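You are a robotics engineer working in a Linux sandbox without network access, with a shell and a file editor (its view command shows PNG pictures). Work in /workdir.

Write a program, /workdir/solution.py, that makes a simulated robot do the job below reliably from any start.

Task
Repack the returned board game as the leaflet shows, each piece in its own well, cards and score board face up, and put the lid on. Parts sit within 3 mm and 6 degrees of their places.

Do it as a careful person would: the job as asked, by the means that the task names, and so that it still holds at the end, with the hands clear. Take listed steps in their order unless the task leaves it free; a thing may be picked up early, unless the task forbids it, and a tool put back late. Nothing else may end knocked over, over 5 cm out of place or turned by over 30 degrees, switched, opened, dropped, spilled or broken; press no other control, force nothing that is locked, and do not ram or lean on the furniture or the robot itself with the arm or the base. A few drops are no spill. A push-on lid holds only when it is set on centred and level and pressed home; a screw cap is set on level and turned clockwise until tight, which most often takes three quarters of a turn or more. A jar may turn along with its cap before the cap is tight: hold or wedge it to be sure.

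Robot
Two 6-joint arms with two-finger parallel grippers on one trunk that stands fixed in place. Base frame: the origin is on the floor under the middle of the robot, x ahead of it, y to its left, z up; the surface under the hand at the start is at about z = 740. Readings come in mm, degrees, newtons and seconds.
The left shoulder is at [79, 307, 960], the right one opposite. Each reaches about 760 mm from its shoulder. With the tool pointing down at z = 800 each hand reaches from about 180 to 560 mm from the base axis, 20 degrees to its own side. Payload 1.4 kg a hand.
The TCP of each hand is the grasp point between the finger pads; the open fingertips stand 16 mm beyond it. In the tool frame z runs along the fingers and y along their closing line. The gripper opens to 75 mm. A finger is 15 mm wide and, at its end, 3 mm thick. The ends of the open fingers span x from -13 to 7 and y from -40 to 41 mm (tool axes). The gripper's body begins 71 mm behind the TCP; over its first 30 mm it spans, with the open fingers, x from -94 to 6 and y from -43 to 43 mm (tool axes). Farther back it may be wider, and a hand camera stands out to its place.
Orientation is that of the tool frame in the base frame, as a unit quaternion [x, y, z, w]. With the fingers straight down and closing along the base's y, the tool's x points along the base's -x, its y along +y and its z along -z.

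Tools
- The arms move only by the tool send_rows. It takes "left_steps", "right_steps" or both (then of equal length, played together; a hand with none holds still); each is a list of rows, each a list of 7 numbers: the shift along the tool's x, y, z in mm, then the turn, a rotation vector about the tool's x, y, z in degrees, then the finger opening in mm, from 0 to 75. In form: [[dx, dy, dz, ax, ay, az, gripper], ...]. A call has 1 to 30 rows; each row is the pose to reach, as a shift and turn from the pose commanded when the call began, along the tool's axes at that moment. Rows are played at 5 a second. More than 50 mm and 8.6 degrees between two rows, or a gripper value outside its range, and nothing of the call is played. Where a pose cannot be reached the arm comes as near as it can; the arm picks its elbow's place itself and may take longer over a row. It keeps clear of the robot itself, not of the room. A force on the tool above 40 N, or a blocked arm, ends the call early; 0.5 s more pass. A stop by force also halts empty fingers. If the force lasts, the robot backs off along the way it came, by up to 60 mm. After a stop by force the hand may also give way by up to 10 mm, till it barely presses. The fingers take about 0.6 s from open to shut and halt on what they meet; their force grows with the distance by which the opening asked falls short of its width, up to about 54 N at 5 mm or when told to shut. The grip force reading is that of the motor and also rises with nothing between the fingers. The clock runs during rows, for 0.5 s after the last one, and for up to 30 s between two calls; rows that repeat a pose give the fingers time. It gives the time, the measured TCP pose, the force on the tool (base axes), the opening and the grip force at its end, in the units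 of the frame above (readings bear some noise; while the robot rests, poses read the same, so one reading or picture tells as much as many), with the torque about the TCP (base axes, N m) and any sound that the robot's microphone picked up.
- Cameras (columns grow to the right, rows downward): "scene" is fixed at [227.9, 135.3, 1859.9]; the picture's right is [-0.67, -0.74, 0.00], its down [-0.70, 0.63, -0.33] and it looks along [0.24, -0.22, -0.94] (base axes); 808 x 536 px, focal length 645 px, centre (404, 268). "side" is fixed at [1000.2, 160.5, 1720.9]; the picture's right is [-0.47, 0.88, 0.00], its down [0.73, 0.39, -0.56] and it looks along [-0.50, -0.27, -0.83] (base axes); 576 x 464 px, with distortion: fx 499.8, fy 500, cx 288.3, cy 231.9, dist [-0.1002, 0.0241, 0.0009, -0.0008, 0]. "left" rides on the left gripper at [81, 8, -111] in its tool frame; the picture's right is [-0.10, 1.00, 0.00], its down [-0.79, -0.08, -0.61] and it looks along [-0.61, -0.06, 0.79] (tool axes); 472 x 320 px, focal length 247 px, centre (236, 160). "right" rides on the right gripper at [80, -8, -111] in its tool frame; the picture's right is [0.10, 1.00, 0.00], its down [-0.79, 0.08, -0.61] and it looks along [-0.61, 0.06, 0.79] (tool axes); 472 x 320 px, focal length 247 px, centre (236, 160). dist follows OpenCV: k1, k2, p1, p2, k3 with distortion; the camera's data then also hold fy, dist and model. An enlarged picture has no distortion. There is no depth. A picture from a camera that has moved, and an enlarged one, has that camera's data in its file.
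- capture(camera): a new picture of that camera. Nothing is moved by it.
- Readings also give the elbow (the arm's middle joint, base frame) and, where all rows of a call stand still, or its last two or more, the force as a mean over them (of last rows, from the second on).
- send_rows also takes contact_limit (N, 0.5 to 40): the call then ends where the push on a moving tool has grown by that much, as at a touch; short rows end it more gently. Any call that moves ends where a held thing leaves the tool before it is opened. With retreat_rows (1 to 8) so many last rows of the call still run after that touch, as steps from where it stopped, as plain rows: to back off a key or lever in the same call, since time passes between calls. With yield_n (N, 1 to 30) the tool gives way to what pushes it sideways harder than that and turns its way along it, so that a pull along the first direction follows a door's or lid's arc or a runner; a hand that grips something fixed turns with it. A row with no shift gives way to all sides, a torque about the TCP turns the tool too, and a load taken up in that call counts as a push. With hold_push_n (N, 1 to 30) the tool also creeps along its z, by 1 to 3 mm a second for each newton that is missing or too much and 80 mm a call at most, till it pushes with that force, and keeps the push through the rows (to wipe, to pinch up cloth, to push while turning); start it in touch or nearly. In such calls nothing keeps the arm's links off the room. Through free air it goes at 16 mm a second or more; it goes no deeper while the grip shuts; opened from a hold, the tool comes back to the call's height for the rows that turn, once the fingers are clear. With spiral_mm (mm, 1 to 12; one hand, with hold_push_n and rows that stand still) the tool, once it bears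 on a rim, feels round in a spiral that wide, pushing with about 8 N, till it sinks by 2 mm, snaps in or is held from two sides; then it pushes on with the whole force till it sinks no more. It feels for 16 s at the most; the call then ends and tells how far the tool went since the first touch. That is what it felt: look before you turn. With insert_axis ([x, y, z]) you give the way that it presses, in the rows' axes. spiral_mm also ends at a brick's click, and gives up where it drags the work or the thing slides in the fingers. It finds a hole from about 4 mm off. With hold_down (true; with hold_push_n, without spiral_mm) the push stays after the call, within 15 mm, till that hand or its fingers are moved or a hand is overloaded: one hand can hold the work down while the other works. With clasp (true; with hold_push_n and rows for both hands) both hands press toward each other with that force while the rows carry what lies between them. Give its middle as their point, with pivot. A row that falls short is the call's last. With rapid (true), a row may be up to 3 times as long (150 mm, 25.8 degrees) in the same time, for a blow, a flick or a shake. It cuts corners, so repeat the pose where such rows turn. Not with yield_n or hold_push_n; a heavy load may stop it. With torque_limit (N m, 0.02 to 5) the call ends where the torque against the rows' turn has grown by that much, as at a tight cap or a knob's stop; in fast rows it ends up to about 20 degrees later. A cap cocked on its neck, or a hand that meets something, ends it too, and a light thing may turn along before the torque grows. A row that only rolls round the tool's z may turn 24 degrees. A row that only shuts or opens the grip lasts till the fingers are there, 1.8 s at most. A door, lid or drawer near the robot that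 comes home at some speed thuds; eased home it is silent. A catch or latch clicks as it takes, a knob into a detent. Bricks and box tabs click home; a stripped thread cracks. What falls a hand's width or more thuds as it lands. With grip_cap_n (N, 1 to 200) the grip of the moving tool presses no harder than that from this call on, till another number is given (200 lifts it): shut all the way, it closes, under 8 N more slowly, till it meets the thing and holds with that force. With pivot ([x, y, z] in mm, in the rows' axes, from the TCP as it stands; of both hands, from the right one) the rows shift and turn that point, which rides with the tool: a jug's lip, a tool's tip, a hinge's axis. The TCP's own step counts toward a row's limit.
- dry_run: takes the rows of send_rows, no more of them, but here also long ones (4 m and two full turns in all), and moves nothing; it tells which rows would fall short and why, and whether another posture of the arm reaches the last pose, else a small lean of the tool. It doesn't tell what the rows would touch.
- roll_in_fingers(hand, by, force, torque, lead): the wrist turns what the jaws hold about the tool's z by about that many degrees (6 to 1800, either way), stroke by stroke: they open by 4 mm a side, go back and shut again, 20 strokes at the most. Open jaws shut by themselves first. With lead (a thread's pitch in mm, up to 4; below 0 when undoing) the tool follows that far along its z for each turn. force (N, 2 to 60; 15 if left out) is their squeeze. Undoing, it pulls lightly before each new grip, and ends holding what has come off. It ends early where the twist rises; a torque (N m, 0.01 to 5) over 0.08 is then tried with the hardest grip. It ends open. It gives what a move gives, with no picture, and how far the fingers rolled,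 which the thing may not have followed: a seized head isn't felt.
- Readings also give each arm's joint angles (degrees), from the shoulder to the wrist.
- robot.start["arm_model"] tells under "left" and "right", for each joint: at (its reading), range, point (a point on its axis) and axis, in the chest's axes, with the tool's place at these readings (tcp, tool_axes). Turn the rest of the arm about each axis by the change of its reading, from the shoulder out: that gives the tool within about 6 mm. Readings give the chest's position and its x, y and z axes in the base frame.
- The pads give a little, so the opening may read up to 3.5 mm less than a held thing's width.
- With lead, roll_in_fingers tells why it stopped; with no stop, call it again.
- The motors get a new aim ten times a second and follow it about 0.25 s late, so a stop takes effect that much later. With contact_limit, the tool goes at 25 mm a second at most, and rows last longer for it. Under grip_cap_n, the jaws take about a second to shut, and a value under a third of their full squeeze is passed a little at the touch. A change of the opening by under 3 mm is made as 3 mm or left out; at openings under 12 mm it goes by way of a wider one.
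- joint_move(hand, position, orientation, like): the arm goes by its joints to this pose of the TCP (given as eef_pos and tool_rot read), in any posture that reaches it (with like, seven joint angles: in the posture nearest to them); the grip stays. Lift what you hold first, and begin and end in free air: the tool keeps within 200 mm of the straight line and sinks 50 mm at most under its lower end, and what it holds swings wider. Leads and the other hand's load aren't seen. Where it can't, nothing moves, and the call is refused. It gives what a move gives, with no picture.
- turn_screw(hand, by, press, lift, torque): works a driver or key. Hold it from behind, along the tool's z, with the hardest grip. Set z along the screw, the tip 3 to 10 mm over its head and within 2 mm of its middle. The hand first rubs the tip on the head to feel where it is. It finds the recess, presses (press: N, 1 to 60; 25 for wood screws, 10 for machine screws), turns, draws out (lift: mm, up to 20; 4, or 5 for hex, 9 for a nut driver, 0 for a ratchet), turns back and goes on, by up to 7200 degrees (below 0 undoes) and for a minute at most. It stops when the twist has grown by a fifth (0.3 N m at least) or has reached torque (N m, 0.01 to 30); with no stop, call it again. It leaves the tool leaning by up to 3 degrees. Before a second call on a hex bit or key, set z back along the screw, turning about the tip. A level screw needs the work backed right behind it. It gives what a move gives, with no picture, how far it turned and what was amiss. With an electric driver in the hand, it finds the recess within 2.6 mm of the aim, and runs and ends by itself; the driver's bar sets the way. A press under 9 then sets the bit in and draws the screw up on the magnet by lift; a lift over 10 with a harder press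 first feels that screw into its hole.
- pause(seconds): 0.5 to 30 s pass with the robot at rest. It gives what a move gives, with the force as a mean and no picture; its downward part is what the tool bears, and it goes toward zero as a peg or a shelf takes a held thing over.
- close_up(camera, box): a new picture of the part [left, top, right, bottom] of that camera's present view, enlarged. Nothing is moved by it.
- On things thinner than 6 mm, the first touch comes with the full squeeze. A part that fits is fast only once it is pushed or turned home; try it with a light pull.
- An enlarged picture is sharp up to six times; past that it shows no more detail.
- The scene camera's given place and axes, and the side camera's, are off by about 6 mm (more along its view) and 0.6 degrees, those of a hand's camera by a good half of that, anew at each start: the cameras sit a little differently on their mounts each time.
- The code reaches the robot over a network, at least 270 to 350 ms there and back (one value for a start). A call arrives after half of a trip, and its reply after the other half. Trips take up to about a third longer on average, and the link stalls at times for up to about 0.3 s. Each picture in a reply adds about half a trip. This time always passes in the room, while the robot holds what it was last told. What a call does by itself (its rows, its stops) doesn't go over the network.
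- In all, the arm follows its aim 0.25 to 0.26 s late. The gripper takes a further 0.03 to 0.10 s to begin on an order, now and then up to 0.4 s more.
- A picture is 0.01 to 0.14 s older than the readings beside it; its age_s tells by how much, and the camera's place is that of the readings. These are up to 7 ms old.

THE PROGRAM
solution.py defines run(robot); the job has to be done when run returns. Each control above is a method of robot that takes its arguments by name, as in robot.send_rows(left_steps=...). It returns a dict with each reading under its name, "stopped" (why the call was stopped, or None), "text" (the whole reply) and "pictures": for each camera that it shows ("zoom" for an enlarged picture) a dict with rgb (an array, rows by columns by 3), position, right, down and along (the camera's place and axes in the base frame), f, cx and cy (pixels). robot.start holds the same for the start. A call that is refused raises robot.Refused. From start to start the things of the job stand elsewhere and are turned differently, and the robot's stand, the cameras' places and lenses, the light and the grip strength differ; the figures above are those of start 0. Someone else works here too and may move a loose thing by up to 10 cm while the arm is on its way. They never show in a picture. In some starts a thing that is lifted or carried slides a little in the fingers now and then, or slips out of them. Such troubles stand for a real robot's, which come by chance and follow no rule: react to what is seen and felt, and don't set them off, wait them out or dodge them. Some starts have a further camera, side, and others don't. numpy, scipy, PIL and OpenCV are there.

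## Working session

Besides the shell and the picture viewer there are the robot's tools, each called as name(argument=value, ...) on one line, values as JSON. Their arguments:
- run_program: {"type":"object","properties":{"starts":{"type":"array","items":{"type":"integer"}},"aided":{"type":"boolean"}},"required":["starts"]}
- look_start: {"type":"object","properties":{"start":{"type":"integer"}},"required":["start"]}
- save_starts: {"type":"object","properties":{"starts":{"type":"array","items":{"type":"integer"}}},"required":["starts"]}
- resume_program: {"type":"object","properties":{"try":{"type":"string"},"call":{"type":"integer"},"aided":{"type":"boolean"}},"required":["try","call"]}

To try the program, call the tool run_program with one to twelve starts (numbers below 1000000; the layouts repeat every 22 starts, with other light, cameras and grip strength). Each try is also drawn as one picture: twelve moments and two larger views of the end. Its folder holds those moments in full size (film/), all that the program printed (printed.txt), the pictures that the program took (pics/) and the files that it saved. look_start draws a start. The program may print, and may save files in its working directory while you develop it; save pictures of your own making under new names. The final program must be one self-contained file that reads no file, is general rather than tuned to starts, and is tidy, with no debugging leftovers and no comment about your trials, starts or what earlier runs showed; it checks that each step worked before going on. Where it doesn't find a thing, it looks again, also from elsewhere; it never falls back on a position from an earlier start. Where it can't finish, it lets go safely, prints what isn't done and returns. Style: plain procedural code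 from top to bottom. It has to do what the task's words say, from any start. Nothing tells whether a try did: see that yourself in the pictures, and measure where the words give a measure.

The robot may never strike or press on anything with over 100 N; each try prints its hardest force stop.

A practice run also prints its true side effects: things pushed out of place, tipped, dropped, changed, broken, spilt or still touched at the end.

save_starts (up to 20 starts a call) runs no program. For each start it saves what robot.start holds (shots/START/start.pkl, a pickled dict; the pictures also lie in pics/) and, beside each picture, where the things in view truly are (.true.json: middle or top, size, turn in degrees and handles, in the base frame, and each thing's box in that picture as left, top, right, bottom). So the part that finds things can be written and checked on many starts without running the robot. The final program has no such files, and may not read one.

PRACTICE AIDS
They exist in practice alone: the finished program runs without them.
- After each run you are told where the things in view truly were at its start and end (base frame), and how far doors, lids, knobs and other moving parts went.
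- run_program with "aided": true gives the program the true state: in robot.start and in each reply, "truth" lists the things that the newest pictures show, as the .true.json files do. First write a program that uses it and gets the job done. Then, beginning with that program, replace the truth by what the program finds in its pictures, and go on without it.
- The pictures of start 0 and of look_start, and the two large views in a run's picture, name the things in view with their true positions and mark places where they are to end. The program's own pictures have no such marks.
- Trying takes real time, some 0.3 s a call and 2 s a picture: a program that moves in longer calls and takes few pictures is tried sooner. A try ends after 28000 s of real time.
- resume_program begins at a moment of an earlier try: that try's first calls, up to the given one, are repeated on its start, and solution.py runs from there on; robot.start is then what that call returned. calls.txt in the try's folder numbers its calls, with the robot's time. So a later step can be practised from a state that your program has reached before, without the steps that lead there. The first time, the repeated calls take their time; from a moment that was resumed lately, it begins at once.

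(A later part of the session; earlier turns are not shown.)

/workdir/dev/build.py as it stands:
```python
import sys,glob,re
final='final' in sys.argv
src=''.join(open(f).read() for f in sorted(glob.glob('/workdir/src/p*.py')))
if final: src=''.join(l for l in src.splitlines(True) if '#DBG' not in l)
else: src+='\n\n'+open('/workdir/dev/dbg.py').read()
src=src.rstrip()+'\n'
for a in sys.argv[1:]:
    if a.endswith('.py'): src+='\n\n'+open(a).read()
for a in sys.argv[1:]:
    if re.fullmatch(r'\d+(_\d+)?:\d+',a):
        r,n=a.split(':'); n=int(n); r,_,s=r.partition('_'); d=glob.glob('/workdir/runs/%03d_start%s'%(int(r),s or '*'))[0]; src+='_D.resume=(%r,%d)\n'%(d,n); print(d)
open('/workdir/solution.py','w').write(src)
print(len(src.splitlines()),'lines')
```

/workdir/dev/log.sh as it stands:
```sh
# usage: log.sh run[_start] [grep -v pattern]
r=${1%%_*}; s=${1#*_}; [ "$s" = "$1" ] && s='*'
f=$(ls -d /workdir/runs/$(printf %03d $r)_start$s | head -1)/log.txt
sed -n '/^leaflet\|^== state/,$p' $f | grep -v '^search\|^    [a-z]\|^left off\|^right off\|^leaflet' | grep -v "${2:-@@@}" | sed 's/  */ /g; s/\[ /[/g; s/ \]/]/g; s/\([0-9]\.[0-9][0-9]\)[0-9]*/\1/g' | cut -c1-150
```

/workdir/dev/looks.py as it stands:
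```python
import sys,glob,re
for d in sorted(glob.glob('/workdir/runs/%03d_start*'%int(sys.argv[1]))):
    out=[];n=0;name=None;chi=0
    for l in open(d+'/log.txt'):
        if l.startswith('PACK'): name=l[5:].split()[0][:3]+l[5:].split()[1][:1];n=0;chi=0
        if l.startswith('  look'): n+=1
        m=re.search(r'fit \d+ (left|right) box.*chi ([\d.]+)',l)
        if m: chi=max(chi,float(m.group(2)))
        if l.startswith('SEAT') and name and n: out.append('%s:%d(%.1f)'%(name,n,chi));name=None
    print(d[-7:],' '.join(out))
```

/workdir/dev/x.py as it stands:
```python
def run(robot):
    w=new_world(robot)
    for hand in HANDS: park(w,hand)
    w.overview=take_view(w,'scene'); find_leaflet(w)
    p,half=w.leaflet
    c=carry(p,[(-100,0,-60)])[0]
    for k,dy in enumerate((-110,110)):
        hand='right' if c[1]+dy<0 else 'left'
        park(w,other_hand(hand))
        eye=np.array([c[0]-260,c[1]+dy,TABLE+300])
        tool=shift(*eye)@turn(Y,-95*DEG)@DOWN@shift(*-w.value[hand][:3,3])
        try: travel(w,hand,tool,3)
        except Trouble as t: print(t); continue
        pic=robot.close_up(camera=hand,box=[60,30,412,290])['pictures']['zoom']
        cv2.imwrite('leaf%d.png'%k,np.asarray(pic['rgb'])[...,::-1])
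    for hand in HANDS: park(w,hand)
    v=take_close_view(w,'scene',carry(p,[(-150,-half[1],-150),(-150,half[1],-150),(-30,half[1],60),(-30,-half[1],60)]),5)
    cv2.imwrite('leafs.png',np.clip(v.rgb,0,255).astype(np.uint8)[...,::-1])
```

run_program(starts=[24], aided=true)

```text
start 24: the program crashed; ended at 12 s after 4 calls; force stops 0; side effects: none; picture: runs/055_start24/film.png
truly, at the start (base frame, mm): blue game box middle [590.0, -19.0, 764.0], turned 9.0 degrees; game pawn middle [365.0, -33.0, 756.0], turned -90.0 degrees; game pawn middle [364.0, 92.0, 756.0], turned -20.0 degrees; game pawn middle [487.0, 165.0, 756.0], turned -88.0 degrees; game pawn middle [548.0, 345.0, 756.0], turned -122.0 degrees; game die middle [367.0, 153.0, 749.0], turned 139.0 degrees; game die middle [601.0, 190.0, 749.0], turned -24.0 degrees; sand timer middle [640.0, 141.0, 775.0], turned 146.0 degrees; token tub middle [403.0, -158.0, 753.0], turned 50.0 degrees; card pack middle [585.0, 291.0, 749.0], turned -2.0 degrees; card pack middle [283.0, 330.0, 749.0], turned 130.0 degrees; score board middle [360.0, -309.0, 746.0], turned 91.0 degrees; picture lid middle [577.0, -255.0, 756.0], turned -77.0 degrees
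truly, at the end (base frame, mm): blue game box middle [590.0, -19.0, 764.0], turned 9.0 degrees; game pawn middle [365.0, -33.0, 756.0], turned -90.0 degrees; game pawn middle [364.0, 92.0, 756.0], turned -20.0 degrees; game pawn middle [487.0, 165.0, 756.0], turned -88.0 degrees; game pawn middle [548.0, 345.0, 756.0], turned -122.0 degrees; game die middle [367.0, 153.0, 749.0], turned 139.0 degrees; game die middle [601.0, 190.0, 749.0], turned -24.0 degrees; sand timer middle [640.0, 141.0, 775.0], turned 146.0 degrees; token tub middle [403.0, -158.0, 753.0], turned 50.0 degrees; card pack middle [585.0, 291.0, 749.0], turned -2.0 degrees; card pack middle [283.0, 330.0, 749.0], turned 130.0 degrees; score board middle [360.0, -309.0, 746.0], turned 91.0 degrees; picture lid middle [577.0, -255.0, 756.0], turned -77.0 degrees; leaflet middle [829.0, -100.0, 873.0], turned -91.0 degrees
Traceback (most recent call last):
  File "solution.py", line 2601, in run
    try: travel(w,hand,tool,3)
         ~~~~~~^^^^^^^^^^^^^^^
  File "solution.py", line 1050, in travel
    swing(w, hand, joints_to_command(w, hand, tool), hold)
    ~~~~~^^^^^^^^^^^^^^^^^^^^^^^^^^^^^^^^^^^^^^^^^^^^^^^^^
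  File "solution.py", line 1046, in swing
    play(w, {hand: way + way[-1:] * hold})
    ~~~~^^^^^^^^^^^^^^^^^^^^^^^^^^^^^^^^^^
  File "solution.py", line 1006, in play
    dbg_play(w, paths, reply)  #DBG
    ~~~~~~~~^^^^^^^^^^^^^^^^^
  File "solution.py", line 2555, in dbg_play
    for h in paths: print(_D.calls,h,len(paths[h]),*np.round(commanded_joints(w,h)/DEG,3),*np.round(w.arms[h].joints/DEG,3),*reply[h+'_wrist_force'],*np.round(tool_pose(w,h)[:3,3],2),file=f)
                          ^^^^^^^^
AttributeError: 'types.SimpleNamespace' object has no attribute 'calls'
```

```bash
cd /workdir && sed -i 's/    w=new_world(robot)/    robot=_Count(robot); w=new_world(robot)/' dev/x.py && python dev/build.py dev/x.py
```

```text
2607 lines
```

run_program(starts=[24], aided=true)

```text
start 24: the program ran to its end; ended at 38 s after 14 calls; force stops 0; side effects: none; picture: runs/056_start24/film.png
truly, at the start (base frame, mm): blue game box middle [590.0, -19.0, 764.0], turned 9.0 degrees; game pawn middle [365.0, -33.0, 756.0], turned -90.0 degrees; game pawn middle [364.0, 92.0, 756.0], turned -20.0 degrees; game pawn middle [487.0, 165.0, 756.0], turned -88.0 degrees; game pawn middle [548.0, 345.0, 756.0], turned -122.0 degrees; game die middle [367.0, 153.0, 749.0], turned 139.0 degrees; game die middle [601.0, 190.0, 749.0], turned -24.0 degrees; sand timer middle [640.0, 141.0, 775.0], turned 146.0 degrees; token tub middle [403.0, -158.0, 753.0], turned 50.0 degrees; card pack middle [585.0, 291.0, 749.0], turned -2.0 degrees; card pack middle [283.0, 330.0, 749.0], turned 130.0 degrees; score board middle [360.0, -309.0, 746.0], turned 91.0 degrees; picture lid middle [577.0, -255.0, 756.0], turned -77.0 degrees
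truly, at the end (base frame, mm): blue game box middle [590.0, -19.0, 764.0], turned 9.0 degrees; game pawn middle [365.0, -33.0, 756.0], turned -90.0 degrees; game pawn middle [364.0, 92.0, 756.0], turned -20.0 degrees; game pawn middle [487.0, 165.0, 756.0], turned -88.0 degrees; game pawn middle [548.0, 345.0, 756.0], turned -122.0 degrees; game die middle [367.0, 153.0, 749.0], turned 139.0 degrees; game die middle [601.0, 190.0, 749.0], turned -24.0 degrees; sand timer middle [640.0, 141.0, 775.0], turned 146.0 degrees; token tub middle [403.0, -158.0, 753.0], turned 50.0 degrees; card pack middle [585.0, 291.0, 749.0], turned -2.0 degrees; card pack middle [283.0, 330.0, 749.0], turned 130.0 degrees; score board middle [360.0, -309.0, 746.0], turned 91.0 degrees; picture lid middle [577.0, -255.0, 756.0], turned -77.0 degrees
```

```bash
cd /workdir && ls runs/056*/; python - <<'E'
import cv2,glob,numpy as np
f=sorted(glob.glob('/workdir/runs/056*/leaf*.png')); print(f,[cv2.imread(x).shape for x in f])
ims=[cv2.imread(x) for x in f]
ims=[cv2.resize(i,(int(i.shape[1]*560/i.shape[0]),560)) for i in ims]
W=max(sum(i.shape[1] for i in ims[:-1]),ims[-1].shape[1])
pad=lambda i:np.pad(i,((0,0),(0,W-i.shape[1]),(0,0)))
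cv2.imwrite('/workdir/v/a.png',np.vstack([pad(np.hstack(ims[:-1])),pad(ims[-1][::-1,::-1])]))
E
python dev/build.py
```

```text
calls.txt
film
film.png
joints.txt
leaf0.png
leaf1.png
leafs.png
pics
printed.txt
solution.py
state
['/workdir/runs/056_start24/leaf0.png', '/workdir/runs/056_start24/leaf1.png', '/workdir/runs/056_start24/leafs.png'] [(320, 472, 3), (320, 472, 3), (536, 808, 3)]
2587 lines
```

View /workdir/v/a.png

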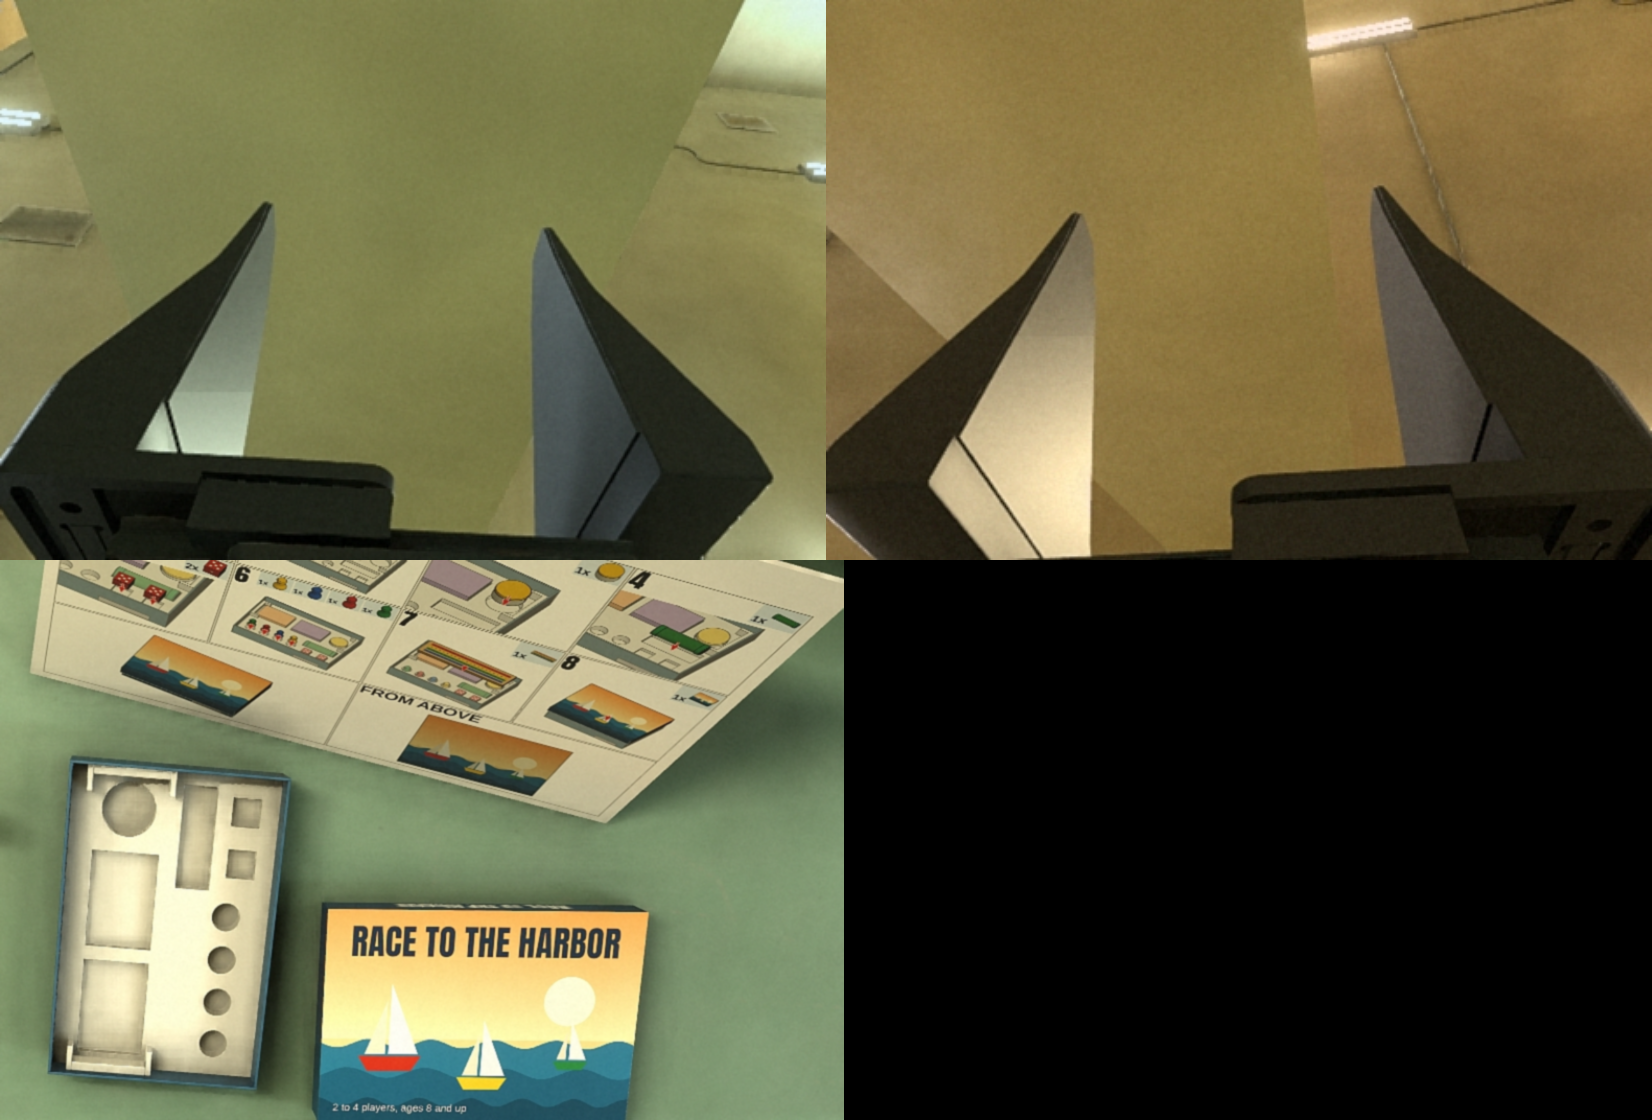

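run_program(starts=[44,45,26,27,72,51,34,35,41,42])

```text
start 44: the program ran to its end; ended at 1156 s after 717 calls; force stops 0; side effects: none; picture: runs/057_start44/film.png
truly, at the start (base frame, mm): blue game box middle [520.0, -90.0, 764.0], turned -90.0 degrees; game pawn middle [540.0, 180.0, 756.0], turned 149.0 degrees; game pawn middle [454.0, 135.0, 756.0], turned -132.0 degrees; game pawn middle [630.0, 105.0, 756.0], turned -15.0 degrees; game pawn middle [590.0, 267.0, 756.0], turned -69.0 degrees; game die middle [345.0, -62.0, 749.0], turned 5.0 degrees; game die middle [477.0, -233.0, 749.0], turned -30.0 degrees; sand timer middle [536.0, 254.0, 775.0], turned -60.0 degrees; token tub middle [538.0, 127.0, 753.0], turned 75.0 degrees; card pack middle [653.0, -49.0, 749.0], turned 141.0 degrees; card pack middle [455.0, 295.0, 749.0], turned 108.0 degrees; score board middle [288.0, -284.0, 746.0], turned -58.0 degrees; picture lid middle [549.0, -427.0, 756.0], turned 106.0 degrees
truly, at the end (base frame, mm): blue game box middle [311.0, -4.0, 764.0], turned 91.0 degrees; game pawn middle [355.0, -88.0, 761.0], turned 165.0 degrees; game pawn middle [354.0, -57.0, 761.0], turned 124.0 degrees; game pawn middle [354.0, -25.0, 761.0], turned -101.0 degrees; game pawn middle [354.0, 5.0, 761.0], turned -22.0 degrees; game die middle [360.0, 43.0, 762.0], turned -88.0 degrees; game die middle [359.0, 78.0, 762.0], turned -88.0 degrees; sand timer middle [326.0, 58.0, 761.0], turned -179.0 degrees; token tub middle [276.0, 72.0, 759.0], turned -103.0 degrees; card pack middle [281.0, -69.0, 763.0], turned 91.0 degrees; card pack middle [279.0, 8.0, 763.0], turned -89.0 degrees; score board middle [279.0, -4.0, 778.0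], turned 91.0 degrees; picture lid middle [311.0, -4.0, 774.0], turned 91.0 degrees
The game is packed and its lid is on.

start 45: the program ran to its end; ended at 1246 s after 729 calls; force stops 0; side effects: none; picture: runs/057_start45/film.png
truly, at the start (base frame, mm): blue game box middle [589.0, -66.0, 764.0], turned 178.0 degrees; game pawn middle [493.0, 323.0, 756.0], turned -146.0 degrees; game pawn middle [466.0, 66.0, 756.0], turned -167.0 degrees; game pawn middle [551.0, 193.0, 756.0], turned -96.0 degrees; game pawn middle [425.0, 7.0, 756.0], turned 152.0 degrees; game die middle [361.0, -154.0, 749.0], turned -4.0 degrees; game die middle [425.0, -74.0, 749.0], turned -136.0 degrees; sand timer middle [475.0, 167.0, 775.0], turned -161.0 degrees; token tub middle [576.0, 67.0, 753.0], turned 150.0 degrees; card pack middle [542.0, 437.0, 749.0], turned -44.0 degrees; card pack middle [428.0, 227.0, 749.0], turned -173.0 degrees; score board middle [455.0, -330.0, 746.0], turned 73.0 degrees; picture lid middle [681.0, -441.0, 756.0], turned -60.0 degrees
truly, at the end (base frame, mm): blue game box middle [321.0, -4.0, 764.0], turned -90.0 degrees; game pawn middle [277.0, 82.0, 761.0], turned 110.0 degrees; game pawn middle [277.0, 51.0, 761.0], turned 75.0 degrees; game pawn middle [276.0, 20.0, 761.0], turned -37.0 degrees; game pawn middle [277.0, -11.0, 761.0], turned 80.0 degrees; game die middle [270.0, -86.0, 762.0], turned 0.0 degrees; sand timer middle [303.0, -65.0, 761.0], turned 0.0 degrees; token tub middle [353.0, -82.0, 759.0], turned -32.0 degrees; card pack middle [351.0, 61.0, 763.0], turned -90.0 degrees; card pack middle [352.0, -18.0, 763.0], turned 90.0 degrees; score board middle [351.0, -4.0, 778.0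], turned -90.0 degrees; picture lid middle [321.0, -4.0, 774.0], turned -90.0 degrees
Trouble: the orange cards is not where it was.
Trouble: the orange cards is not held so that it can go into its well.
Trouble: a move ended early: stopped in row 2 (left hand): the held thing left the tool; the commanded pose is now the measured one.
The game is packed and its lid is on.

start 26: the program ran to its end; ended at 1162 s after 690 calls; force stops 0; side effects: none; picture: runs/057_start26/film.png
truly, at the start (base frame, mm): blue game box middle [462.0, -142.0, 764.0], turned -175.0 degrees; game pawn middle [605.0, 222.0, 756.0], turned -88.0 degrees; game pawn middle [470.0, 172.0, 756.0], turned 140.0 degrees; game pawn middle [552.0, 95.0, 756.0], turned 69.0 degrees; game pawn middle [525.0, 182.0, 756.0], turned 174.0 degrees; game die middle [679.0, -136.0, 749.0], turned -84.0 degrees; game die middle [629.0, -34.0, 749.0], turned 159.0 degrees; sand timer middle [428.0, 38.0, 775.0], turned 66.0 degrees; token tub middle [291.0, -64.0, 753.0], turned 128.0 degrees; card pack middle [514.0, 288.0, 749.0], turned 63.0 degrees; card pack middle [335.0, 261.0, 749.0], turned -159.0 degrees; score board middle [392.0, -364.0, 746.0], turned -50.0 degrees; picture lid middle [594.0, -375.0, 756.0], turned -80.0 degrees
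truly, at the end (base frame, mm): blue game box middle [316.0, -41.0, 764.0], turned -88.0 degrees; game pawn middle [272.0, 43.0, 761.0], turned 97.0 degrees; game pawn middle [271.0, 13.0, 761.0], turned 67.0 degrees; game pawn middle [273.0, -18.0, 761.0], turned 25.0 degrees; game pawn middle [273.0, -49.0, 761.0], turned -141.0 degrees; game die middle [268.0, -88.0, 762.0], turned 1.0 degrees; game die middle [268.0, -124.0, 762.0], turned 92.0 degrees; sand timer middle [301.0, -104.0, 761.0], turned -179.0 degrees; token tub middle [351.0, -117.0, 759.0], turned 23.0 degrees; card pack middle [347.0, 24.0, 763.0], turned -88.0 degrees; card pack middle [349.0, -54.0, 763.0], turned -89.0 degrees; score board middle [347.0, -39.0, 778.0], turned -88.0 degrees; picture lid middle [317.0, -41.0, 774.0], turned -88.0 degrees
The game is packed and its lid is on.

start 27: the program ran to its end; ended at 1159 s after 673 calls; force stops 1, the hardest at 40 N; side effects: none; picture: runs/057_start27/film.png
truly, at the start (base frame, mm): blue game box middle [460.0, 24.0, 764.0], turned -174.0 degrees; game pawn middle [640.0, 166.0, 756.0], turned 39.0 degrees; game pawn middle [556.0, 210.0, 756.0], turned -7.0 degrees; game pawn middle [664.0, 309.0, 756.0], turned 54.0 degrees; game pawn middle [402.0, 301.0, 756.0], turned -106.0 degrees; game die middle [461.0, 216.0, 749.0], turned 132.0 degrees; game die middle [474.0, 167.0, 749.0], turned -23.0 degrees; sand timer middle [590.0, 408.0, 775.0], turned 32.0 degrees; token tub middle [625.0, 224.0, 753.0], turned 102.0 degrees; card pack middle [390.0, 184.0, 749.0], turned 48.0 degrees; card pack middle [533.0, 341.0, 749.0], turned 83.0 degrees; score board middle [352.0, -128.0, 746.0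], turned 10.0 degrees; picture lid middle [586.0, -270.0, 756.0], turned -98.0 degrees
truly, at the end (base frame, mm): blue game box middle [324.0, -4.0, 764.0], turned -89.0 degrees; game pawn middle [279.0, 81.0, 761.0], turned -125.0 degrees; game pawn middle [279.0, 49.0, 761.0], turned 53.0 degrees; game pawn middle [280.0, 19.0, 761.0], turned -20.0 degrees; game pawn middle [281.0, -13.0, 761.0], turned -180.0 degrees; game die middle [276.0, -88.0, 762.0], turned 91.0 degrees; game die middle [275.0, -52.0, 762.0], turned 91.0 degrees; sand timer middle [308.0, -66.0, 761.0], turned -179.0 degrees; token tub middle [356.0, -82.0, 759.0], turned 44.0 degrees; card pack middle [354.0, 61.0, 763.0], turned -89.0 degrees; card pack middle [356.0, -17.0, 763.0], turned 91.0 degrees; score board middle [355.0, -3.0, 778.0], turned -89.0 degrees; picture lid middle [324.0, -3.0, 774.0], turned -89.0 degrees
Trouble: a move ended early: stopped in row 2 (right hand): the force on the tool passed its limit at 40 N (the readings are from after the stop); the commanded pose is now the measured one.
Trouble: the score board is not where it was.
The game is packed and its lid is on.

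start 72: the program ran to its end; ended at 1360 s after 818 calls; force stops 0; side effects: none; picture: runs/057_start72/film.png
truly, at the start (base frame, mm): blue game box middle [372.0, -287.0, 764.0], turned -81.0 degrees; game pawn middle [362.0, -112.0, 756.0], turned -17.0 degrees; game pawn middle [521.0, 123.0, 756.0], turned 120.0 degrees; game pawn middle [503.0, 59.0, 756.0], turned -139.0 degrees; game pawn middle [691.0, 314.0, 756.0], turned 8.0 degrees; game die middle [452.0, 58.0, 749.0], turned 158.0 degrees; game die middle [414.0, 156.0, 749.0], turned 163.0 degrees; sand timer middle [279.0, 95.0, 775.0], turned 60.0 degrees; token tub middle [653.0, -84.0, 753.0], turned 166.0 degrees; card pack middle [540.0, -44.0, 749.0], turned 20.0 degrees; card pack middle [662.0, 228.0, 749.0], turned 80.0 degrees; score board middle [473.0, -489.0, 746.0], turned 175.0 degrees; picture lid middle [716.0, -501.0, 756.0], turned 61.0 degrees
truly, at the end (base frame, mm): blue game box middle [317.0, -46.0, 764.0], turned 93.0 degrees; game pawn middle [363.0, -130.0, 761.0], turned 119.0 degrees; game pawn middle [362.0, -99.0, 761.0], turned -132.0 degrees; game pawn middle [361.0, -68.0, 761.0], turned -166.0 degrees; game pawn middle [359.0, -36.0, 761.0], turned -138.0 degrees; game die middle [364.0, 3.0, 762.0], turned -177.0 degrees; game die middle [362.0, 39.0, 762.0], turned -177.0 degrees; sand timer middle [330.0, 17.0, 761.0], turned -176.0 degrees; token tub middle [281.0, 31.0, 759.0], turned -163.0 degrees; card pack middle [287.0, -112.0, 763.0], turned 93.0 degrees; card pack middle [284.0, -33.0, 763.0], turned -88.0 degrees; score board middle [285.0, -47.0, 778.0], turned 92.0 degrees; picture lid middle [316.0, -45.0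, 774.0], turned 93.0 degrees
Trouble: the hands do not see the box where it was.
Trouble: the lid is not where it should be.
The game is packed and its lid is on.

start 51: the program ran to its end; ended at 1068 s after 636 calls; force stops 0; side effects: none; picture: runs/057_start51/film.png
truly, at the start (base frame, mm): blue game box middle [580.0, -120.0, 764.0], turned 167.0 degrees; game pawn middle [546.0, 90.0, 756.0], turned 152.0 degrees; game pawn middle [377.0, -43.0, 756.0], turned 109.0 degrees; game pawn middle [434.0, 143.0, 756.0], turned 149.0 degrees; game pawn middle [383.0, 257.0, 756.0], turned -129.0 degrees; game die middle [463.0, 36.0, 749.0], turned 137.0 degrees; game die middle [408.0, -157.0, 749.0], turned -93.0 degrees; sand timer middle [515.0, 17.0, 775.0], turned 14.0 degrees; token tub middle [382.0, 142.0, 753.0], turned 11.0 degrees; card pack middle [662.0, 82.0, 749.0], turned -130.0 degrees; card pack middle [520.0, 385.0, 749.0], turned 15.0 degrees; score board middle [302.0, -349.0, 746.0], turned -73.0 degrees; picture lid middle [579.0, -392.0, 756.0], turned -84.0 degrees
truly, at the end (base frame, mm): blue game box middle [321.0, -5.0, 764.0], turned -91.0 degrees; game pawn middle [278.0, 82.0, 761.0], turned -150.0 degrees; game pawn middle [278.0, 50.0, 761.0], turned 35.0 degrees; game pawn middle [277.0, 20.0, 761.0], turned 74.0 degrees; game pawn middle [277.0, -12.0, 761.0], turned 156.0 degrees; game die middle [270.0, -85.0, 762.0], turned 89.0 degrees; game die middle [271.0, -49.0, 762.0], turned -1.0 degrees; sand timer middle [303.0, -66.0, 761.0], turned 179.0 degrees; token tub middle [351.0, -82.0, 759.0], turned 23.0 degrees; card pack middle [353.0, 59.0, 763.0], turned 89.0 degrees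; card pack middle [352.0, -19.0, 763.0], turned -90.0 degrees; score board middle [352.0, -5.0, 778.0], turned -90.0 degrees; picture lid middle [322.0, -5.0, 774.0], turned -91.0 degrees
The game is packed and its lid is on.

start 34: the program ran to its end; ended at 1071 s after 651 calls; force stops 0; side effects: none; picture: runs/057_start34/film.png
truly, at the start (base frame, mm): blue game box middle [384.0, -11.0, 764.0], turned 166.0 degrees; game pawn middle [658.0, 312.0, 756.0], turned -109.0 degrees; game pawn middle [647.0, 402.0, 756.0], turned 10.0 degrees; game pawn middle [334.0, 135.0, 756.0], turned -88.0 degrees; game pawn middle [682.0, 173.0, 756.0], turned -10.0 degrees; game die middle [594.0, -136.0, 749.0], turned -51.0 degrees; game die middle [643.0, -12.0, 749.0], turned 161.0 degrees; sand timer middle [458.0, 416.0, 775.0], turned 70.0 degrees; token tub middle [486.0, 240.0, 753.0], turned 27.0 degrees; card pack middle [568.0, 125.0, 749.0], turned 174.0 degrees; card pack middle [456.0, 333.0, 749.0], turned 114.0 degrees; score board middle [408.0, -259.0, 746.0], turned -114.0 degrees; picture lid middle [586.0, -282.0, 756.0], turned 87.0 degrees
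truly, at the end (base frame, mm): blue game box middle [315.0, -42.0, 764.0], turned 93.0 degrees; game pawn middle [361.0, -124.0, 761.0], turned -167.0 degrees; game pawn middle [360.0, -93.0, 761.0], turned -149.0 degrees; game pawn middle [358.0, -62.0, 761.0], turned 34.0 degrees; game pawn middle [356.0, -33.0, 761.0], turned -112.0 degrees; game die middle [362.0, 6.0, 762.0], turned -87.0 degrees; game die middle [360.0, 43.0, 762.0], turned 93.0 degrees; sand timer middle [328.0, 21.0, 761.0], turned -177.0 degrees; token tub middle [280.0, 33.0, 759.0], turned -149.0 degrees; card pack middle [285.0, -107.0, 763.0], turned 93.0 degrees; card pack middle [281.0, -29.0, 763.0], turned 93.0 degrees; score board middle [282.0, -44.0, 778.0], turned 93.0 degrees; picture lid middle [316.0, -42.0, 774.0], turned 93.0 degrees
The game is packed and its lid is on.

start 35: the program ran to its end; ended at 1116 s after 689 calls; force stops 0; side effects: none; picture: runs/057_start35/film.png
truly, at the start (base frame, mm): blue game box middle [462.0, -28.0, 764.0], turned 171.0 degrees; game pawn middle [633.0, 382.0, 756.0], turned -45.0 degrees; game pawn middle [542.0, 225.0, 756.0], turned -154.0 degrees; game pawn middle [425.0, 259.0, 756.0], turned -142.0 degrees; game pawn middle [406.0, 158.0, 756.0], turned 103.0 degrees; game die middle [640.0, -109.0, 749.0], turned -4.0 degrees; game die middle [682.0, -56.0, 749.0], turned 174.0 degrees; sand timer middle [361.0, 328.0, 775.0], turned -15.0 degrees; token tub middle [773.0, 262.0, 753.0], turned -39.0 degrees; card pack middle [273.0, 272.0, 749.0], turned 94.0 degrees; card pack middle [502.0, 112.0, 749.0], turned -9.0 degrees; score board middle [349.0, -288.0, 746.0], turned -64.0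 degrees; picture lid middle [587.0, -359.0, 756.0], turned -83.0 degrees
truly, at the end (base frame, mm): blue game box middle [313.0, 1.0, 764.0], turned -90.0 degrees; game pawn middle [269.0, 87.0, 761.0], turned -28.0 degrees; game pawn middle [269.0, 56.0, 761.0], turned 44.0 degrees; game pawn middle [270.0, 25.0, 761.0], turned 145.0 degrees; game pawn middle [270.0, -7.0, 761.0], turned 44.0 degrees; game die middle [263.0, -45.0, 762.0], turned -2.0 degrees; game die middle [263.0, -81.0, 762.0], turned -91.0 degrees; sand timer middle [297.0, -60.0, 761.0], turned 180.0 degrees; token tub middle [346.0, -78.0, 759.0], turned 21.0 degrees; card pack middle [346.0, 65.0, 763.0], turned 90.0 degrees; card pack middle [345.0, -14.0, 763.0], turned -90.0 degrees; score board middle [345.0, 1.0, 778.0], turned -90.0 degrees; picture lid middle [313.0, 1.0, 774.0], turned -90.0 degrees
Trouble: a move ended early: stopped in row 6 (left hand): the held thing left the tool; the commanded pose is now the measured one.
The game is packed and its lid is on.

start 41: the program ran to its end; ended at 1013 s after 622 calls; force stops 0; side effects: none; picture: runs/057_start41/film.png
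truly, at the start (base frame, mm): blue game box middle [339.0, -118.0, 764.0], turned -173.0 degrees; game pawn middle [448.0, 172.0, 756.0], turned -150.0 degrees; game pawn middle [597.0, 327.0, 756.0], turned -147.0 degrees; game pawn middle [444.0, 124.0, 756.0], turned 117.0 degrees; game pawn middle [396.0, 225.0, 756.0], turned 13.0 degrees; game die middle [548.0, 208.0, 749.0], turned 66.0 degrees; game die middle [376.0, 41.0, 749.0], turned 79.0 degrees; sand timer middle [533.0, 57.0, 775.0], turned 150.0 degrees; token tub middle [510.0, -24.0, 753.0], turned -28.0 degrees; card pack middle [607.0, 10.0, 749.0], turned 171.0 degrees; card pack middle [599.0, -144.0, 749.0], turned -172.0 degrees; score board middle [519.0, -262.0, 746.0], turned -171.0 degrees; picture lid middle [652.0, -454.0, 756.0], turned -85.0 degrees
truly, at the end (base frame, mm): blue game box middle [318.0, -3.0, 764.0], turned -90.0 degrees; game pawn middle [275.0, 83.0, 761.0], turned 91.0 degrees; game pawn middle [275.0, 52.0, 761.0], turned 138.0 degrees; game pawn middle [274.0, 21.0, 761.0], turned 44.0 degrees; game die middle [268.0, -85.0, 762.0], turned 180.0 degrees; game die middle [268.0, -49.0, 762.0], turned 1.0 degrees; sand timer middle [301.0, -66.0, 761.0], turned -180.0 degrees; token tub middle [350.0, -82.0, 759.0], turned 152.0 degrees; card pack middle [350.0, 61.0, 763.0], turned 91.0 degrees; card pack middle [350.0, -18.0, 763.0], turned -91.0 degrees; score board middle [349.0, -3.0, 778.0], turned -90.0 degrees; picture lid middle [319.0, -3.0, 774.0], turned -89.0 degrees
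The game is packed and its lid is on.

start 42: the program ran to its end; ended at 1102 s after 667 calls; force stops 0; side effects: none; picture: runs/057_start42/film.png
truly, at the start (base frame, mm): blue game box middle [497.0, -126.0, 764.0], turned -97.0 degrees; game pawn middle [543.0, 265.0, 756.0], turned 65.0 degrees; game pawn middle [359.0, -109.0, 756.0], turned -5.0 degrees; game pawn middle [550.0, 44.0, 756.0], turned -62.0 degrees; game pawn middle [664.0, -131.0, 756.0], turned -86.0 degrees; game die middle [432.0, 60.0, 749.0], turned -1.0 degrees; game die middle [362.0, -2.0, 749.0], turned -43.0 degrees; sand timer middle [581.0, 162.0, 775.0], turned 119.0 degrees; token tub middle [672.0, -77.0, 753.0], turned 64.0 degrees; card pack middle [482.0, 131.0, 749.0], turned 116.0 degrees; card pack middle [476.0, 330.0, 749.0], turned -108.0 degrees; score board middle [347.0, -256.0, 746.0], turned 80.0 degrees; picture lid middle [606.0, -475.0, 756.0], turned -90.0 degrees
truly, at the end (base frame, mm): blue game box middle [312.0, -5.0, 764.0], turned -90.0 degrees; game pawn middle [268.0, 81.0, 761.0], turned -114.0 degrees; game pawn middle [269.0, 50.0, 761.0], turned 69.0 degrees; game pawn middle [268.0, 19.0, 761.0], turned 103.0 degrees; game pawn middle [269.0, -12.0, 761.0], turned -11.0 degrees; game die middle [262.0, -86.0, 762.0], turned 90.0 degrees; game die middle [262.0, -50.0, 762.0], turned 0.0 degrees; sand timer middle [297.0, -67.0, 761.0], turned -180.0 degrees; token tub middle [345.0, -82.0, 759.0], turned -133.0 degrees; card pack middle [344.0, 58.0, 763.0], turned 91.0 degrees; score board middle [344.0, -4.0, 778.0], turned -90.0 degrees; picture lid middle [313.0, -5.0, 774.0], turned -89.0 degrees
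Trouble: the tub is not where it was.
The game is packed and its lid is on.
```

```bash
cd /workdir; python dev/looks.py 57; grep -c PERCH runs/057*/log.txt | tr '\n' ' '; sh dev/log.sh 57_27 | grep -B16 -A22 "TROUBLE a move" | cut -c1-170
```

```text
start26 orac:4(1.7) purc:3(2.7) tub0:3(1.8) tim0:4(2.0) fird:2(1.4) secd:2(1.8) grep:4(4.0) redp:2(2.2) blup:2(1.3) yelp:4(1.9) scob:3(2.2)
start27 orac:4(1.9) purc:4(1.6) tub0:4(2.1) tim0:4(1.8) fird:2(2.5) secd:2(1.8) grep:2(1.8) redp:2(1.0) blup:2(2.4) yelp:2(1.2) scob:2(1.7)
start34 orac:2(1.8) purc:2(1.3) tub0:2(3.8) tim0:3(1.8) fird:4(1.8) secd:4(1.9) grep:2(1.9) redp:4(2.1) blup:2(1.5) yelp:2(1.8) scob:4(1.7)
start35 orac:7(3.1) purc:2(2.7) tub0:2(1.7) tim0:4(1.6) fird:3(2.5) secd:2(1.7) grep:2(1.6) redp:4(1.6) blup:4(1.8) yelp:2(2.9) scob:4(2.3)
start41 orac:3(1.8) purc:4(2.2) tub1:2(1.5) tim0:2(1.5) fird:4(1.9) secd:2(1.8) grep:3(2.9) redp:4(2.3) blup:3(1.5) yelp:3(1.4) scob:4(2.5)
start42 orac:4(1.5) purc:4(1.0) tub0:4(1.8) tim0:2(2.2) fird:2(2.1) secd:3(2.7) grep:2(2.0) redp:2(2.5) blup:2(2.8) yelp:2(1.6) scob:2(1.9)
start44 orac:4(2.0) purc:3(1.6) tub0:3(1.1) tim0:4(1.6) fird:2(2.1) secd:6(2.1) grep:5(2.5) redp:2(1.8) blup:2(1.4) yelp:3(2.0) scob:2(1.7)
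start45 orac:2(2.5) purc:2(2.1) tub0:2(2.7) tim0:2(1.6) fird:2(2.6) secd:2(1.7) grep:4(2.3) redp:6(1.9) blup:2(4.4) yelp:4(1.8) scob:3(1.6)
start51 orac:4(2.4) purc:3(3.0) tub3:2(2.0) tim0:4(3.6) fird:2(2.4) secd:2(4.7) grep:4(1.6) redp:2(2.5) blup:2(1.4) yelp:4(1.5) scob:5(2.1)
start72 orac:4(4.7) purc:2(1.8) tub1:2(1.4) tim0:2(1.6) fird:4(1.6) secd:2(1.5) grep:2(1.6) redp:2(1.1) blup:4(1.9) yelp:2(1.3) scob:2(1.8)
runs/057_start26/log.txt:0 runs/057_start27/log.txt:0 runs/057_start34/log.txt:0 runs/057_start35/log.txt:0 runs/057_start41/log.txt:0 runs/057_start42/log.txt:0 runs/057_start44/log.txt:0 runs/057_start45/log.txt:0 runs/057_start51/log.txt:0 runs/057_start72/log.txt:0 STAGE score board 1.2 right [330. -320. 746.] t=138/103
 again score board [0.75, 0.76] [1.0, 1.0, 1.0]
 fit 45 right score board f321 n366 share 1.00 step [2.43 -0.53 1.14] [-0. -0.03 -0.12] chi 1.3 
 fit 46 right score board f300 n354 share 0.99 step [0.46 0.18 -0.02] [0.05 -0.02 0.] chi 0.3 
 fit 47 right score board f247 n344 share 0.99 step [0.15 0.03 -0.13] [0.06 -0.02 -0.03] chi 0.4 
 grip error [0.07 -0.15 -1.17 -0.53 -0.15 0.25]
 width 49.4 50
 fit 48 right score board f247 n311 share 0.99 step [-0.27 -0.05 0.58] [0.68 -0.14 -0.24] chi 1.0 
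 slide? 0.99 0.99 310 309 [0.29 -0.03 -0.58 -0.64 -0.25 0.24] 0.8
 fit 49 right score board f247 n312 share 0.99 step [-0.12 -0.01 0.48] [1.04 -0.06 -0.24] chi 1.1 
 fit 50 right score board f247 n311 share 0.99 step [0.11 -0.15 0.04] [0.08 -0.55 -0.05] chi 0.8 
 slide? 0.99 0.99 308 308 [0.16 -0.08 -0.04 0.54 -0.08 0.05] 0.8
 fit 51 right score board f247 n311 share 0.99 step [0.11 -0.03 0.02] [0.06 -0.58 -0.05] chi 1.0 
 play right t=179 err [-1.49 -1.06 3.53] F [-4.0, 4.8, 19.1] 
 touch 9.53 7.53 [-4. 4.8 19.1]
 play right t=181 err [0. 0. -0.] F [1.9, 1.8, 5.0] stopped in row 2 (right hand): the force on the tool passed its limit at 40 N (the readings are fr
TROUBLE a move ended early: stopped in row 2 (right hand): the force on the tool passed its limit at 40 N (the readings are from after the stop); the 
== state 98
 play right t=195 err [-4.17 -1.28 4.78] F [0.4, -3.7, 19.1] 
 play right t=196 err [-6.35 -0.16 3.99] F [-3.4, -2.6, 16.0] 
 play right t=198 err [-6.57 -0.01 3.84] F [-3.6, -1.9, 15.0] 
 play right t=200 err [-3.63 0.24 9.07] F [2.3, -2.5, 29.6] 
 touch 10.87 3.47 [2.3 -2.5 29.6]
 play right t=202 err [-3.73 0.34 9.17] F [2.4, -1.9, 29.3] 
 fit 52 right score board f247 n359 share 0.05 step [0.36 3.71 -0.25] [0.1 0.03 -0.29] chi 1.0 REJECT
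 fit 53 right score board f247 n359 share 0.05 step [0.2 3.79 -0.06] [0.03 0.01 -0.31] chi 0.7 REJECT
 again score board [0.1, 0.12] [0.05]
 fit 54 right score board f247 n359 share 0.05 step [0.19 3.8 -0.03] [0.02 0.01 -0.3] chi 0.7 REJECT
TROUBLE the score board is not where it was t=204/134
 fit 55 scene score board f2921 n421 share 0.84 step [-0.84 -0.46 0.77] [-0.2 -0.13 0.42] chi 1.2 
== state 111
BOX 0.9 [310. 0.] [] t=210/150
DRAG box right 50 [450.43 21.61] [310. 0.] -90 [-57.41 74. 47.66] 180 15.0 t=210/150
 there timer 0.48
 fit 56 scene timer f4028 n175 share 0.82 step [-0.31 -0.21 0.32] [0.05 0.09 0.02] chi 0.6 
 again box [0.28, 0.87] [0.45, 0.83, 0.83]
 fit 57 right box f356 n296 share 0.83 step [2.04 -1.3 -0.72] [-0.2 -0.05 -0.28] chi 1.3 
 fit 58 right box f346 n286 share 0.83 step [-0.14 0.79 0.3] [-0. 0.08 0.02] chi 1.1 
 again box [0.93, 0.93] [0.93, 0.93, 0.93]
```

```bash
cd /workdir && grep -v "^    [a-z]" runs/057_start72/log.txt | sed 's/  */ /g' | grep -B14 -A12 "TROUBLE the hands" | cut -c1-150; sh dev/log.sh 57_72 | grep -B26 -A14 "TROUBLE the lid" | cut -c1-170
```

```text
 fit 12 scene second die f3348 n103 share 0.95 step [-0.24 0.24 -0.2 ] [-0.05 0.01 -2.34] chi 0.4 
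search scene red pawn [531. 122. 756.] -> red pawn [('red pawn', [0.91, 0.52])]
 fit 13 scene red pawn f3348 n84 share 0.98 step [-0.01 0.4 0.11] [ 0.05 -0.08 -0.01] chi 0.7 
 fit 14 left box f247 n665 share 0.92 step [-15.77 13.96 -20.83] [1.89 2.58 0.68] chi 1.1 
 fit 15 left box f247 n604 share 0.90 step [-1.29 2.68 -2.55] [-0.1 0.21 -0.06] chi 0.9 
 fit 16 left box f247 n591 share 0.09 step [-10.01 -9.74 5.45] [-1.3 -0.19 -0.4 ] chi 5.0 REJECT
 fit 17 left box f247 n599 share 0.14 step [11.41 0.15 9.53] [-0.8 -0.66 1.02] chi 5.3 REJECT
 fit 18 left box f247 n468 share 0.17 step [12.7 -2.41 18.33] [-1.05 -1.51 0.58] chi 7.9 REJECT
 fit 19 left box f247 n592 share 0.10 step [10.18 -4.78 13.8 ] [-1.33 -0.94 0.7 ] chi 6.0 REJECT
 fit 20 right box f247 n561 share 0.07 step [ 51.51 -34.5 4.09] [-2.81 -5.35 -7.32] chi 3.7 REJECT
 fit 21 right box f247 n605 share 0.19 step [ 53.98 -51.34 1.11] [-4.19 -4.6 -7.83] chi 3.4 REJECT
 fit 22 right box f247 n457 share 0.39 step [ 4.18 -38.11 -1.97] [-5.69 2.39 -0.32] chi 4.2 REJECT
 fit 23 right box f247 n564 share 0.09 step [42.82 -2.4 18.8 ] [ 1.14 -8.67 -5.1 ] chi 2.7 REJECT
 fit 24 right box f247 n604 share 0.21 step [ 54.87 -35.33 2.69] [-3.01 -4.57 0.86] chi 4.9 REJECT
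TROUBLE the hands do not see the box where it was t=86/56
search scene box [ 451. -306. 740.] -> box [('box', [0.91])]
 fit 25 scene box f2287 n705 share 0.95 step [1.76 1.86 0.11] [-0.01 -0.06 0.36] chi 0.5 
 fit 26 left box f247 n605 share 0.84 step [ 2.19 3.44 -2.35] [0.23 0.08 0.2 ] chi 1.6 
 fit 27 left box f247 n601 share 0.91 step [-3.05 -1.43 -0.47] [ 0.05 0.11 -0.27] chi 1.5 
 fit 28 left box f247 n612 share 0.91 step [-0.33 -0.55 -0.54] [-0.04 0.02 0.03] chi 0.7 
 fit 29 left box f247 n523 share 0.83 step [-0.65 -1.84 -0.39] [ 0.12 0.11 -0.12] chi 1.1 
 fit 30 left box f247 n582 share 0.89 step [-0.86 -0.15 -0.38] [ 0.03 0.07 -0.1 ] chi 0.5 
 fit 31 left box f247 n446 share 0.85 step [ 0.91 1.09 -0.54] [0.16 0.28 0.07] chi 1.6 
 fit 32 right box f247 n621 share 0.86 step [ -3.3 -12.46 -16.63] [-3.26 -1.4 2.8 ] chi 2.2 
 fit 33 right box f247 n617 share 0.84 step [-14.85 8.24 1.72] [ 0.34 -0.07 0.37] chi 2.5 
 fit 34 right box f247 n464 share 0.82 step [-0.81 -6.8 3.9 ] [-0.76 0.03 0.11] chi 2.3 
 fit 35 right box f247 n637 share 0.79 step [0.09 2.98 0.65] [ 0.38 -0.22 -0.1 ] chi 1.3 
 fit 408 scene box f2314 n142 share 0.86 step [-0.03 0.02 -0.02] [-0.01 0.01 0.01] chi 0.4 
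 fit 409 left lid f247 n113 share 0.42 step [0.98 1.06 -1.25] [-0.4 0.61 0.4] chi 2.8 
 fit 410 left box f247 n32 share 1.00 step [0.02 -0.28 0.38] [-0.02 -0.09 -0.15] chi 1.2 
 fit 411 right lid f247 n112 share 0.69 step [0.29 0.06 -0.15] [-0.21 0.25 -0.1] chi 1.6 
 fit 412 right box f247 n73 share 0.89 step [0.15 -0.39 -0.16] [-0.07 -0.04 -0.06] chi 1.1 
LID [6.6 7.65 43.7 -6.51 4.72 1.53] [[-2.6, 6.5, 1.6], [-0.8, -6.7, 1.1]] [-0.02 -0.03 -0.08 0.55 0.79 -0.14] [-0.14 0.07 -0.03 0.32 0.33 0.09] t=1190
 fit 413 scene lid f2310 n211 share 0.86 step [-0.2 -0.1 1.13] [0.48 4.52 -0.52] chi 2.5 
 fit 414 scene box f2310 n128 share 0.75 step [-0.04 0.02 -0.03] [-0. 0.01 0.02] chi 0.5 
 fit 415 left lid f247 n113 share 0.39 step [-1.21 0.45 -1.9] [-0.09 0.7 0.12] chi 2.6 
 fit 416 left box f247 n32 share 1.00 step [0.15 -0.41 0.56] [-0.05 -0.12 -0.16] chi 1.6 
 fit 417 right lid f247 n115 share 0.65 step [0.58 0.28 0.5] [-0.11 0.22 -0.12] chi 1.9 
 fit 418 right box f247 n72 share 0.88 step [-0.68 -0.69 -0.52] [-0.07 0.08 0.] chi 2.2 
LID [6.01 6.7 35.36 -6.91 4.21 -0.3] [[0.1, 2.4, 2.7], [-0.1, -4.9, 2.7]] [0.02 -0.1 -0.09 0.47 1.09 -0.16] [-0.15 0.05 0.01 0.19 0.29 -0.] t=1195/707
 fit 419 scene lid f2369 n175 share 0.73 step [1.37 -0.18 -0.59] [-0.41 0.36 0.47] chi 1.2 
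 fit 420 scene box f2369 n57 share 0.72 step [-0.02 -0.95 -0.] [0. 0. 0.68] chi 0.7 
 fit 421 left lid f247 n99 share 0.38 step [4.38 0.7 0.59] [0.47 -2.05 -0.48] chi 6.0 
 fit 422 left box f247 n34 share 0.00 step [2.75 -2.39 1.88] [-0.63 0.08 0.84] chi 5.0 REJECT
 fit 423 right lid f247 n124 share 0.11 step [1.13 -0.47 -0.25] [-0.13 -0.96 0.53] chi 3.6 REJECT
 fit 424 right box f247 n34 share 1.00 step [0.28 -2.05 -1.48] [-0.45 -0.12 0.04] chi 1.3 
LID [-3.57 3.6 26.16 -2.58 0.41 0.09] [[-3.5, 9.3, -0.3], [-0.8, -3.0, 3.0]] [-0.07 -0.04 -0.09 0.98 -0.01 0.44] [-0.14 0.05 -0. 0.18 -0.07 0.16] t=12
 fit 425 scene lid f2365 n193 share 0.72 step [-2.46 -0.28 0.1] [-2.3 9.7 0.85] chi 4.5 
 fit 426 scene box f2365 n56 share 0.71 step [1.83 0.03 -0.] [0. 0. 0.31] chi 0.6 
 fit 427 left lid f247 n114 share 0.32 step [-1.08 -0.86 -0.33] [1.52 -1.28 -1.38] chi 5.1 REJECT
 fit 428 left box f247 n32 share 1.00 step [0.92 -2.61 0.36] [-0.17 0.15 0.4] chi 1.4 
 fit 429 right lid f247 n91 share 0.21 step [0.69 3.37 3.76] [2.59 0.62 -0.57] chi 3.6 REJECT
 fit 430 right box f247 n33 share 1.00 step [-0.36 3.76 1.28] [0.4 0.15 -0.07] chi 1.6 
TROUBLE the lid is not where it should be t=1228/733
 fit 431 scene lid f2093 n277 share 0.84 step [1.15 0.32 0.15] [0.02 0.05 -0.22] chi 0.6 
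== state 752
 fit 432 scene box f2371 n478 share 0.00 step [1.34 -0.29 -0.23] [-0. -0.02 -0.05] chi 5.5 REJECT
 fit 433 scene box f2371 n478 share 0.94 step [1.57 -0.29 -0.05] [0.01 -0.07 -0.06] chi 0.6 
 fit 434 scene score board f3346 n423 share 0.99 step [0.48 0.91 1.16] [-0.18 -0.15 -0.32] chi 1.0 
BOARD [0.46 0.89 1.13] t=1247/743
CLASP 0.1 {'left': 12, 'right': 12} [508.62 -33.17 756.04] 90.36 t=1247/743
 fit 435 scene box f2370 n495 share 0.95 step [0.02 -0.03 -0.04] [0.01 -0.02 -0.01] chi 0.4 
 again lid [0.74, 0.75] [0.89, 0.89, 0.89]
 fit 436 left lid f399 n146 share 0.89 step [0.63 1.4 0.2] [-0.3 -0.05 0.01] chi 1.8 
 again lid [0.71, 0.73] [0.9, 0.9, 0.9]
 fit 437 right lid f394 n148 share 0.90 step [-0.55 -1.73 0.18] [0.28 -0.06 0.07] chi 1.8 
 fit 438 left lid f359 n106 share 0.97 step [0.86 -0.36 -0.2] [-0.07 -0.14 -0.19] chi 1.3 
 fit 439 right lid f357 n116 share 0.78 step [-0.79 1.63 0.34] [0.17 -0.12 0.2] chi 2.0 
```

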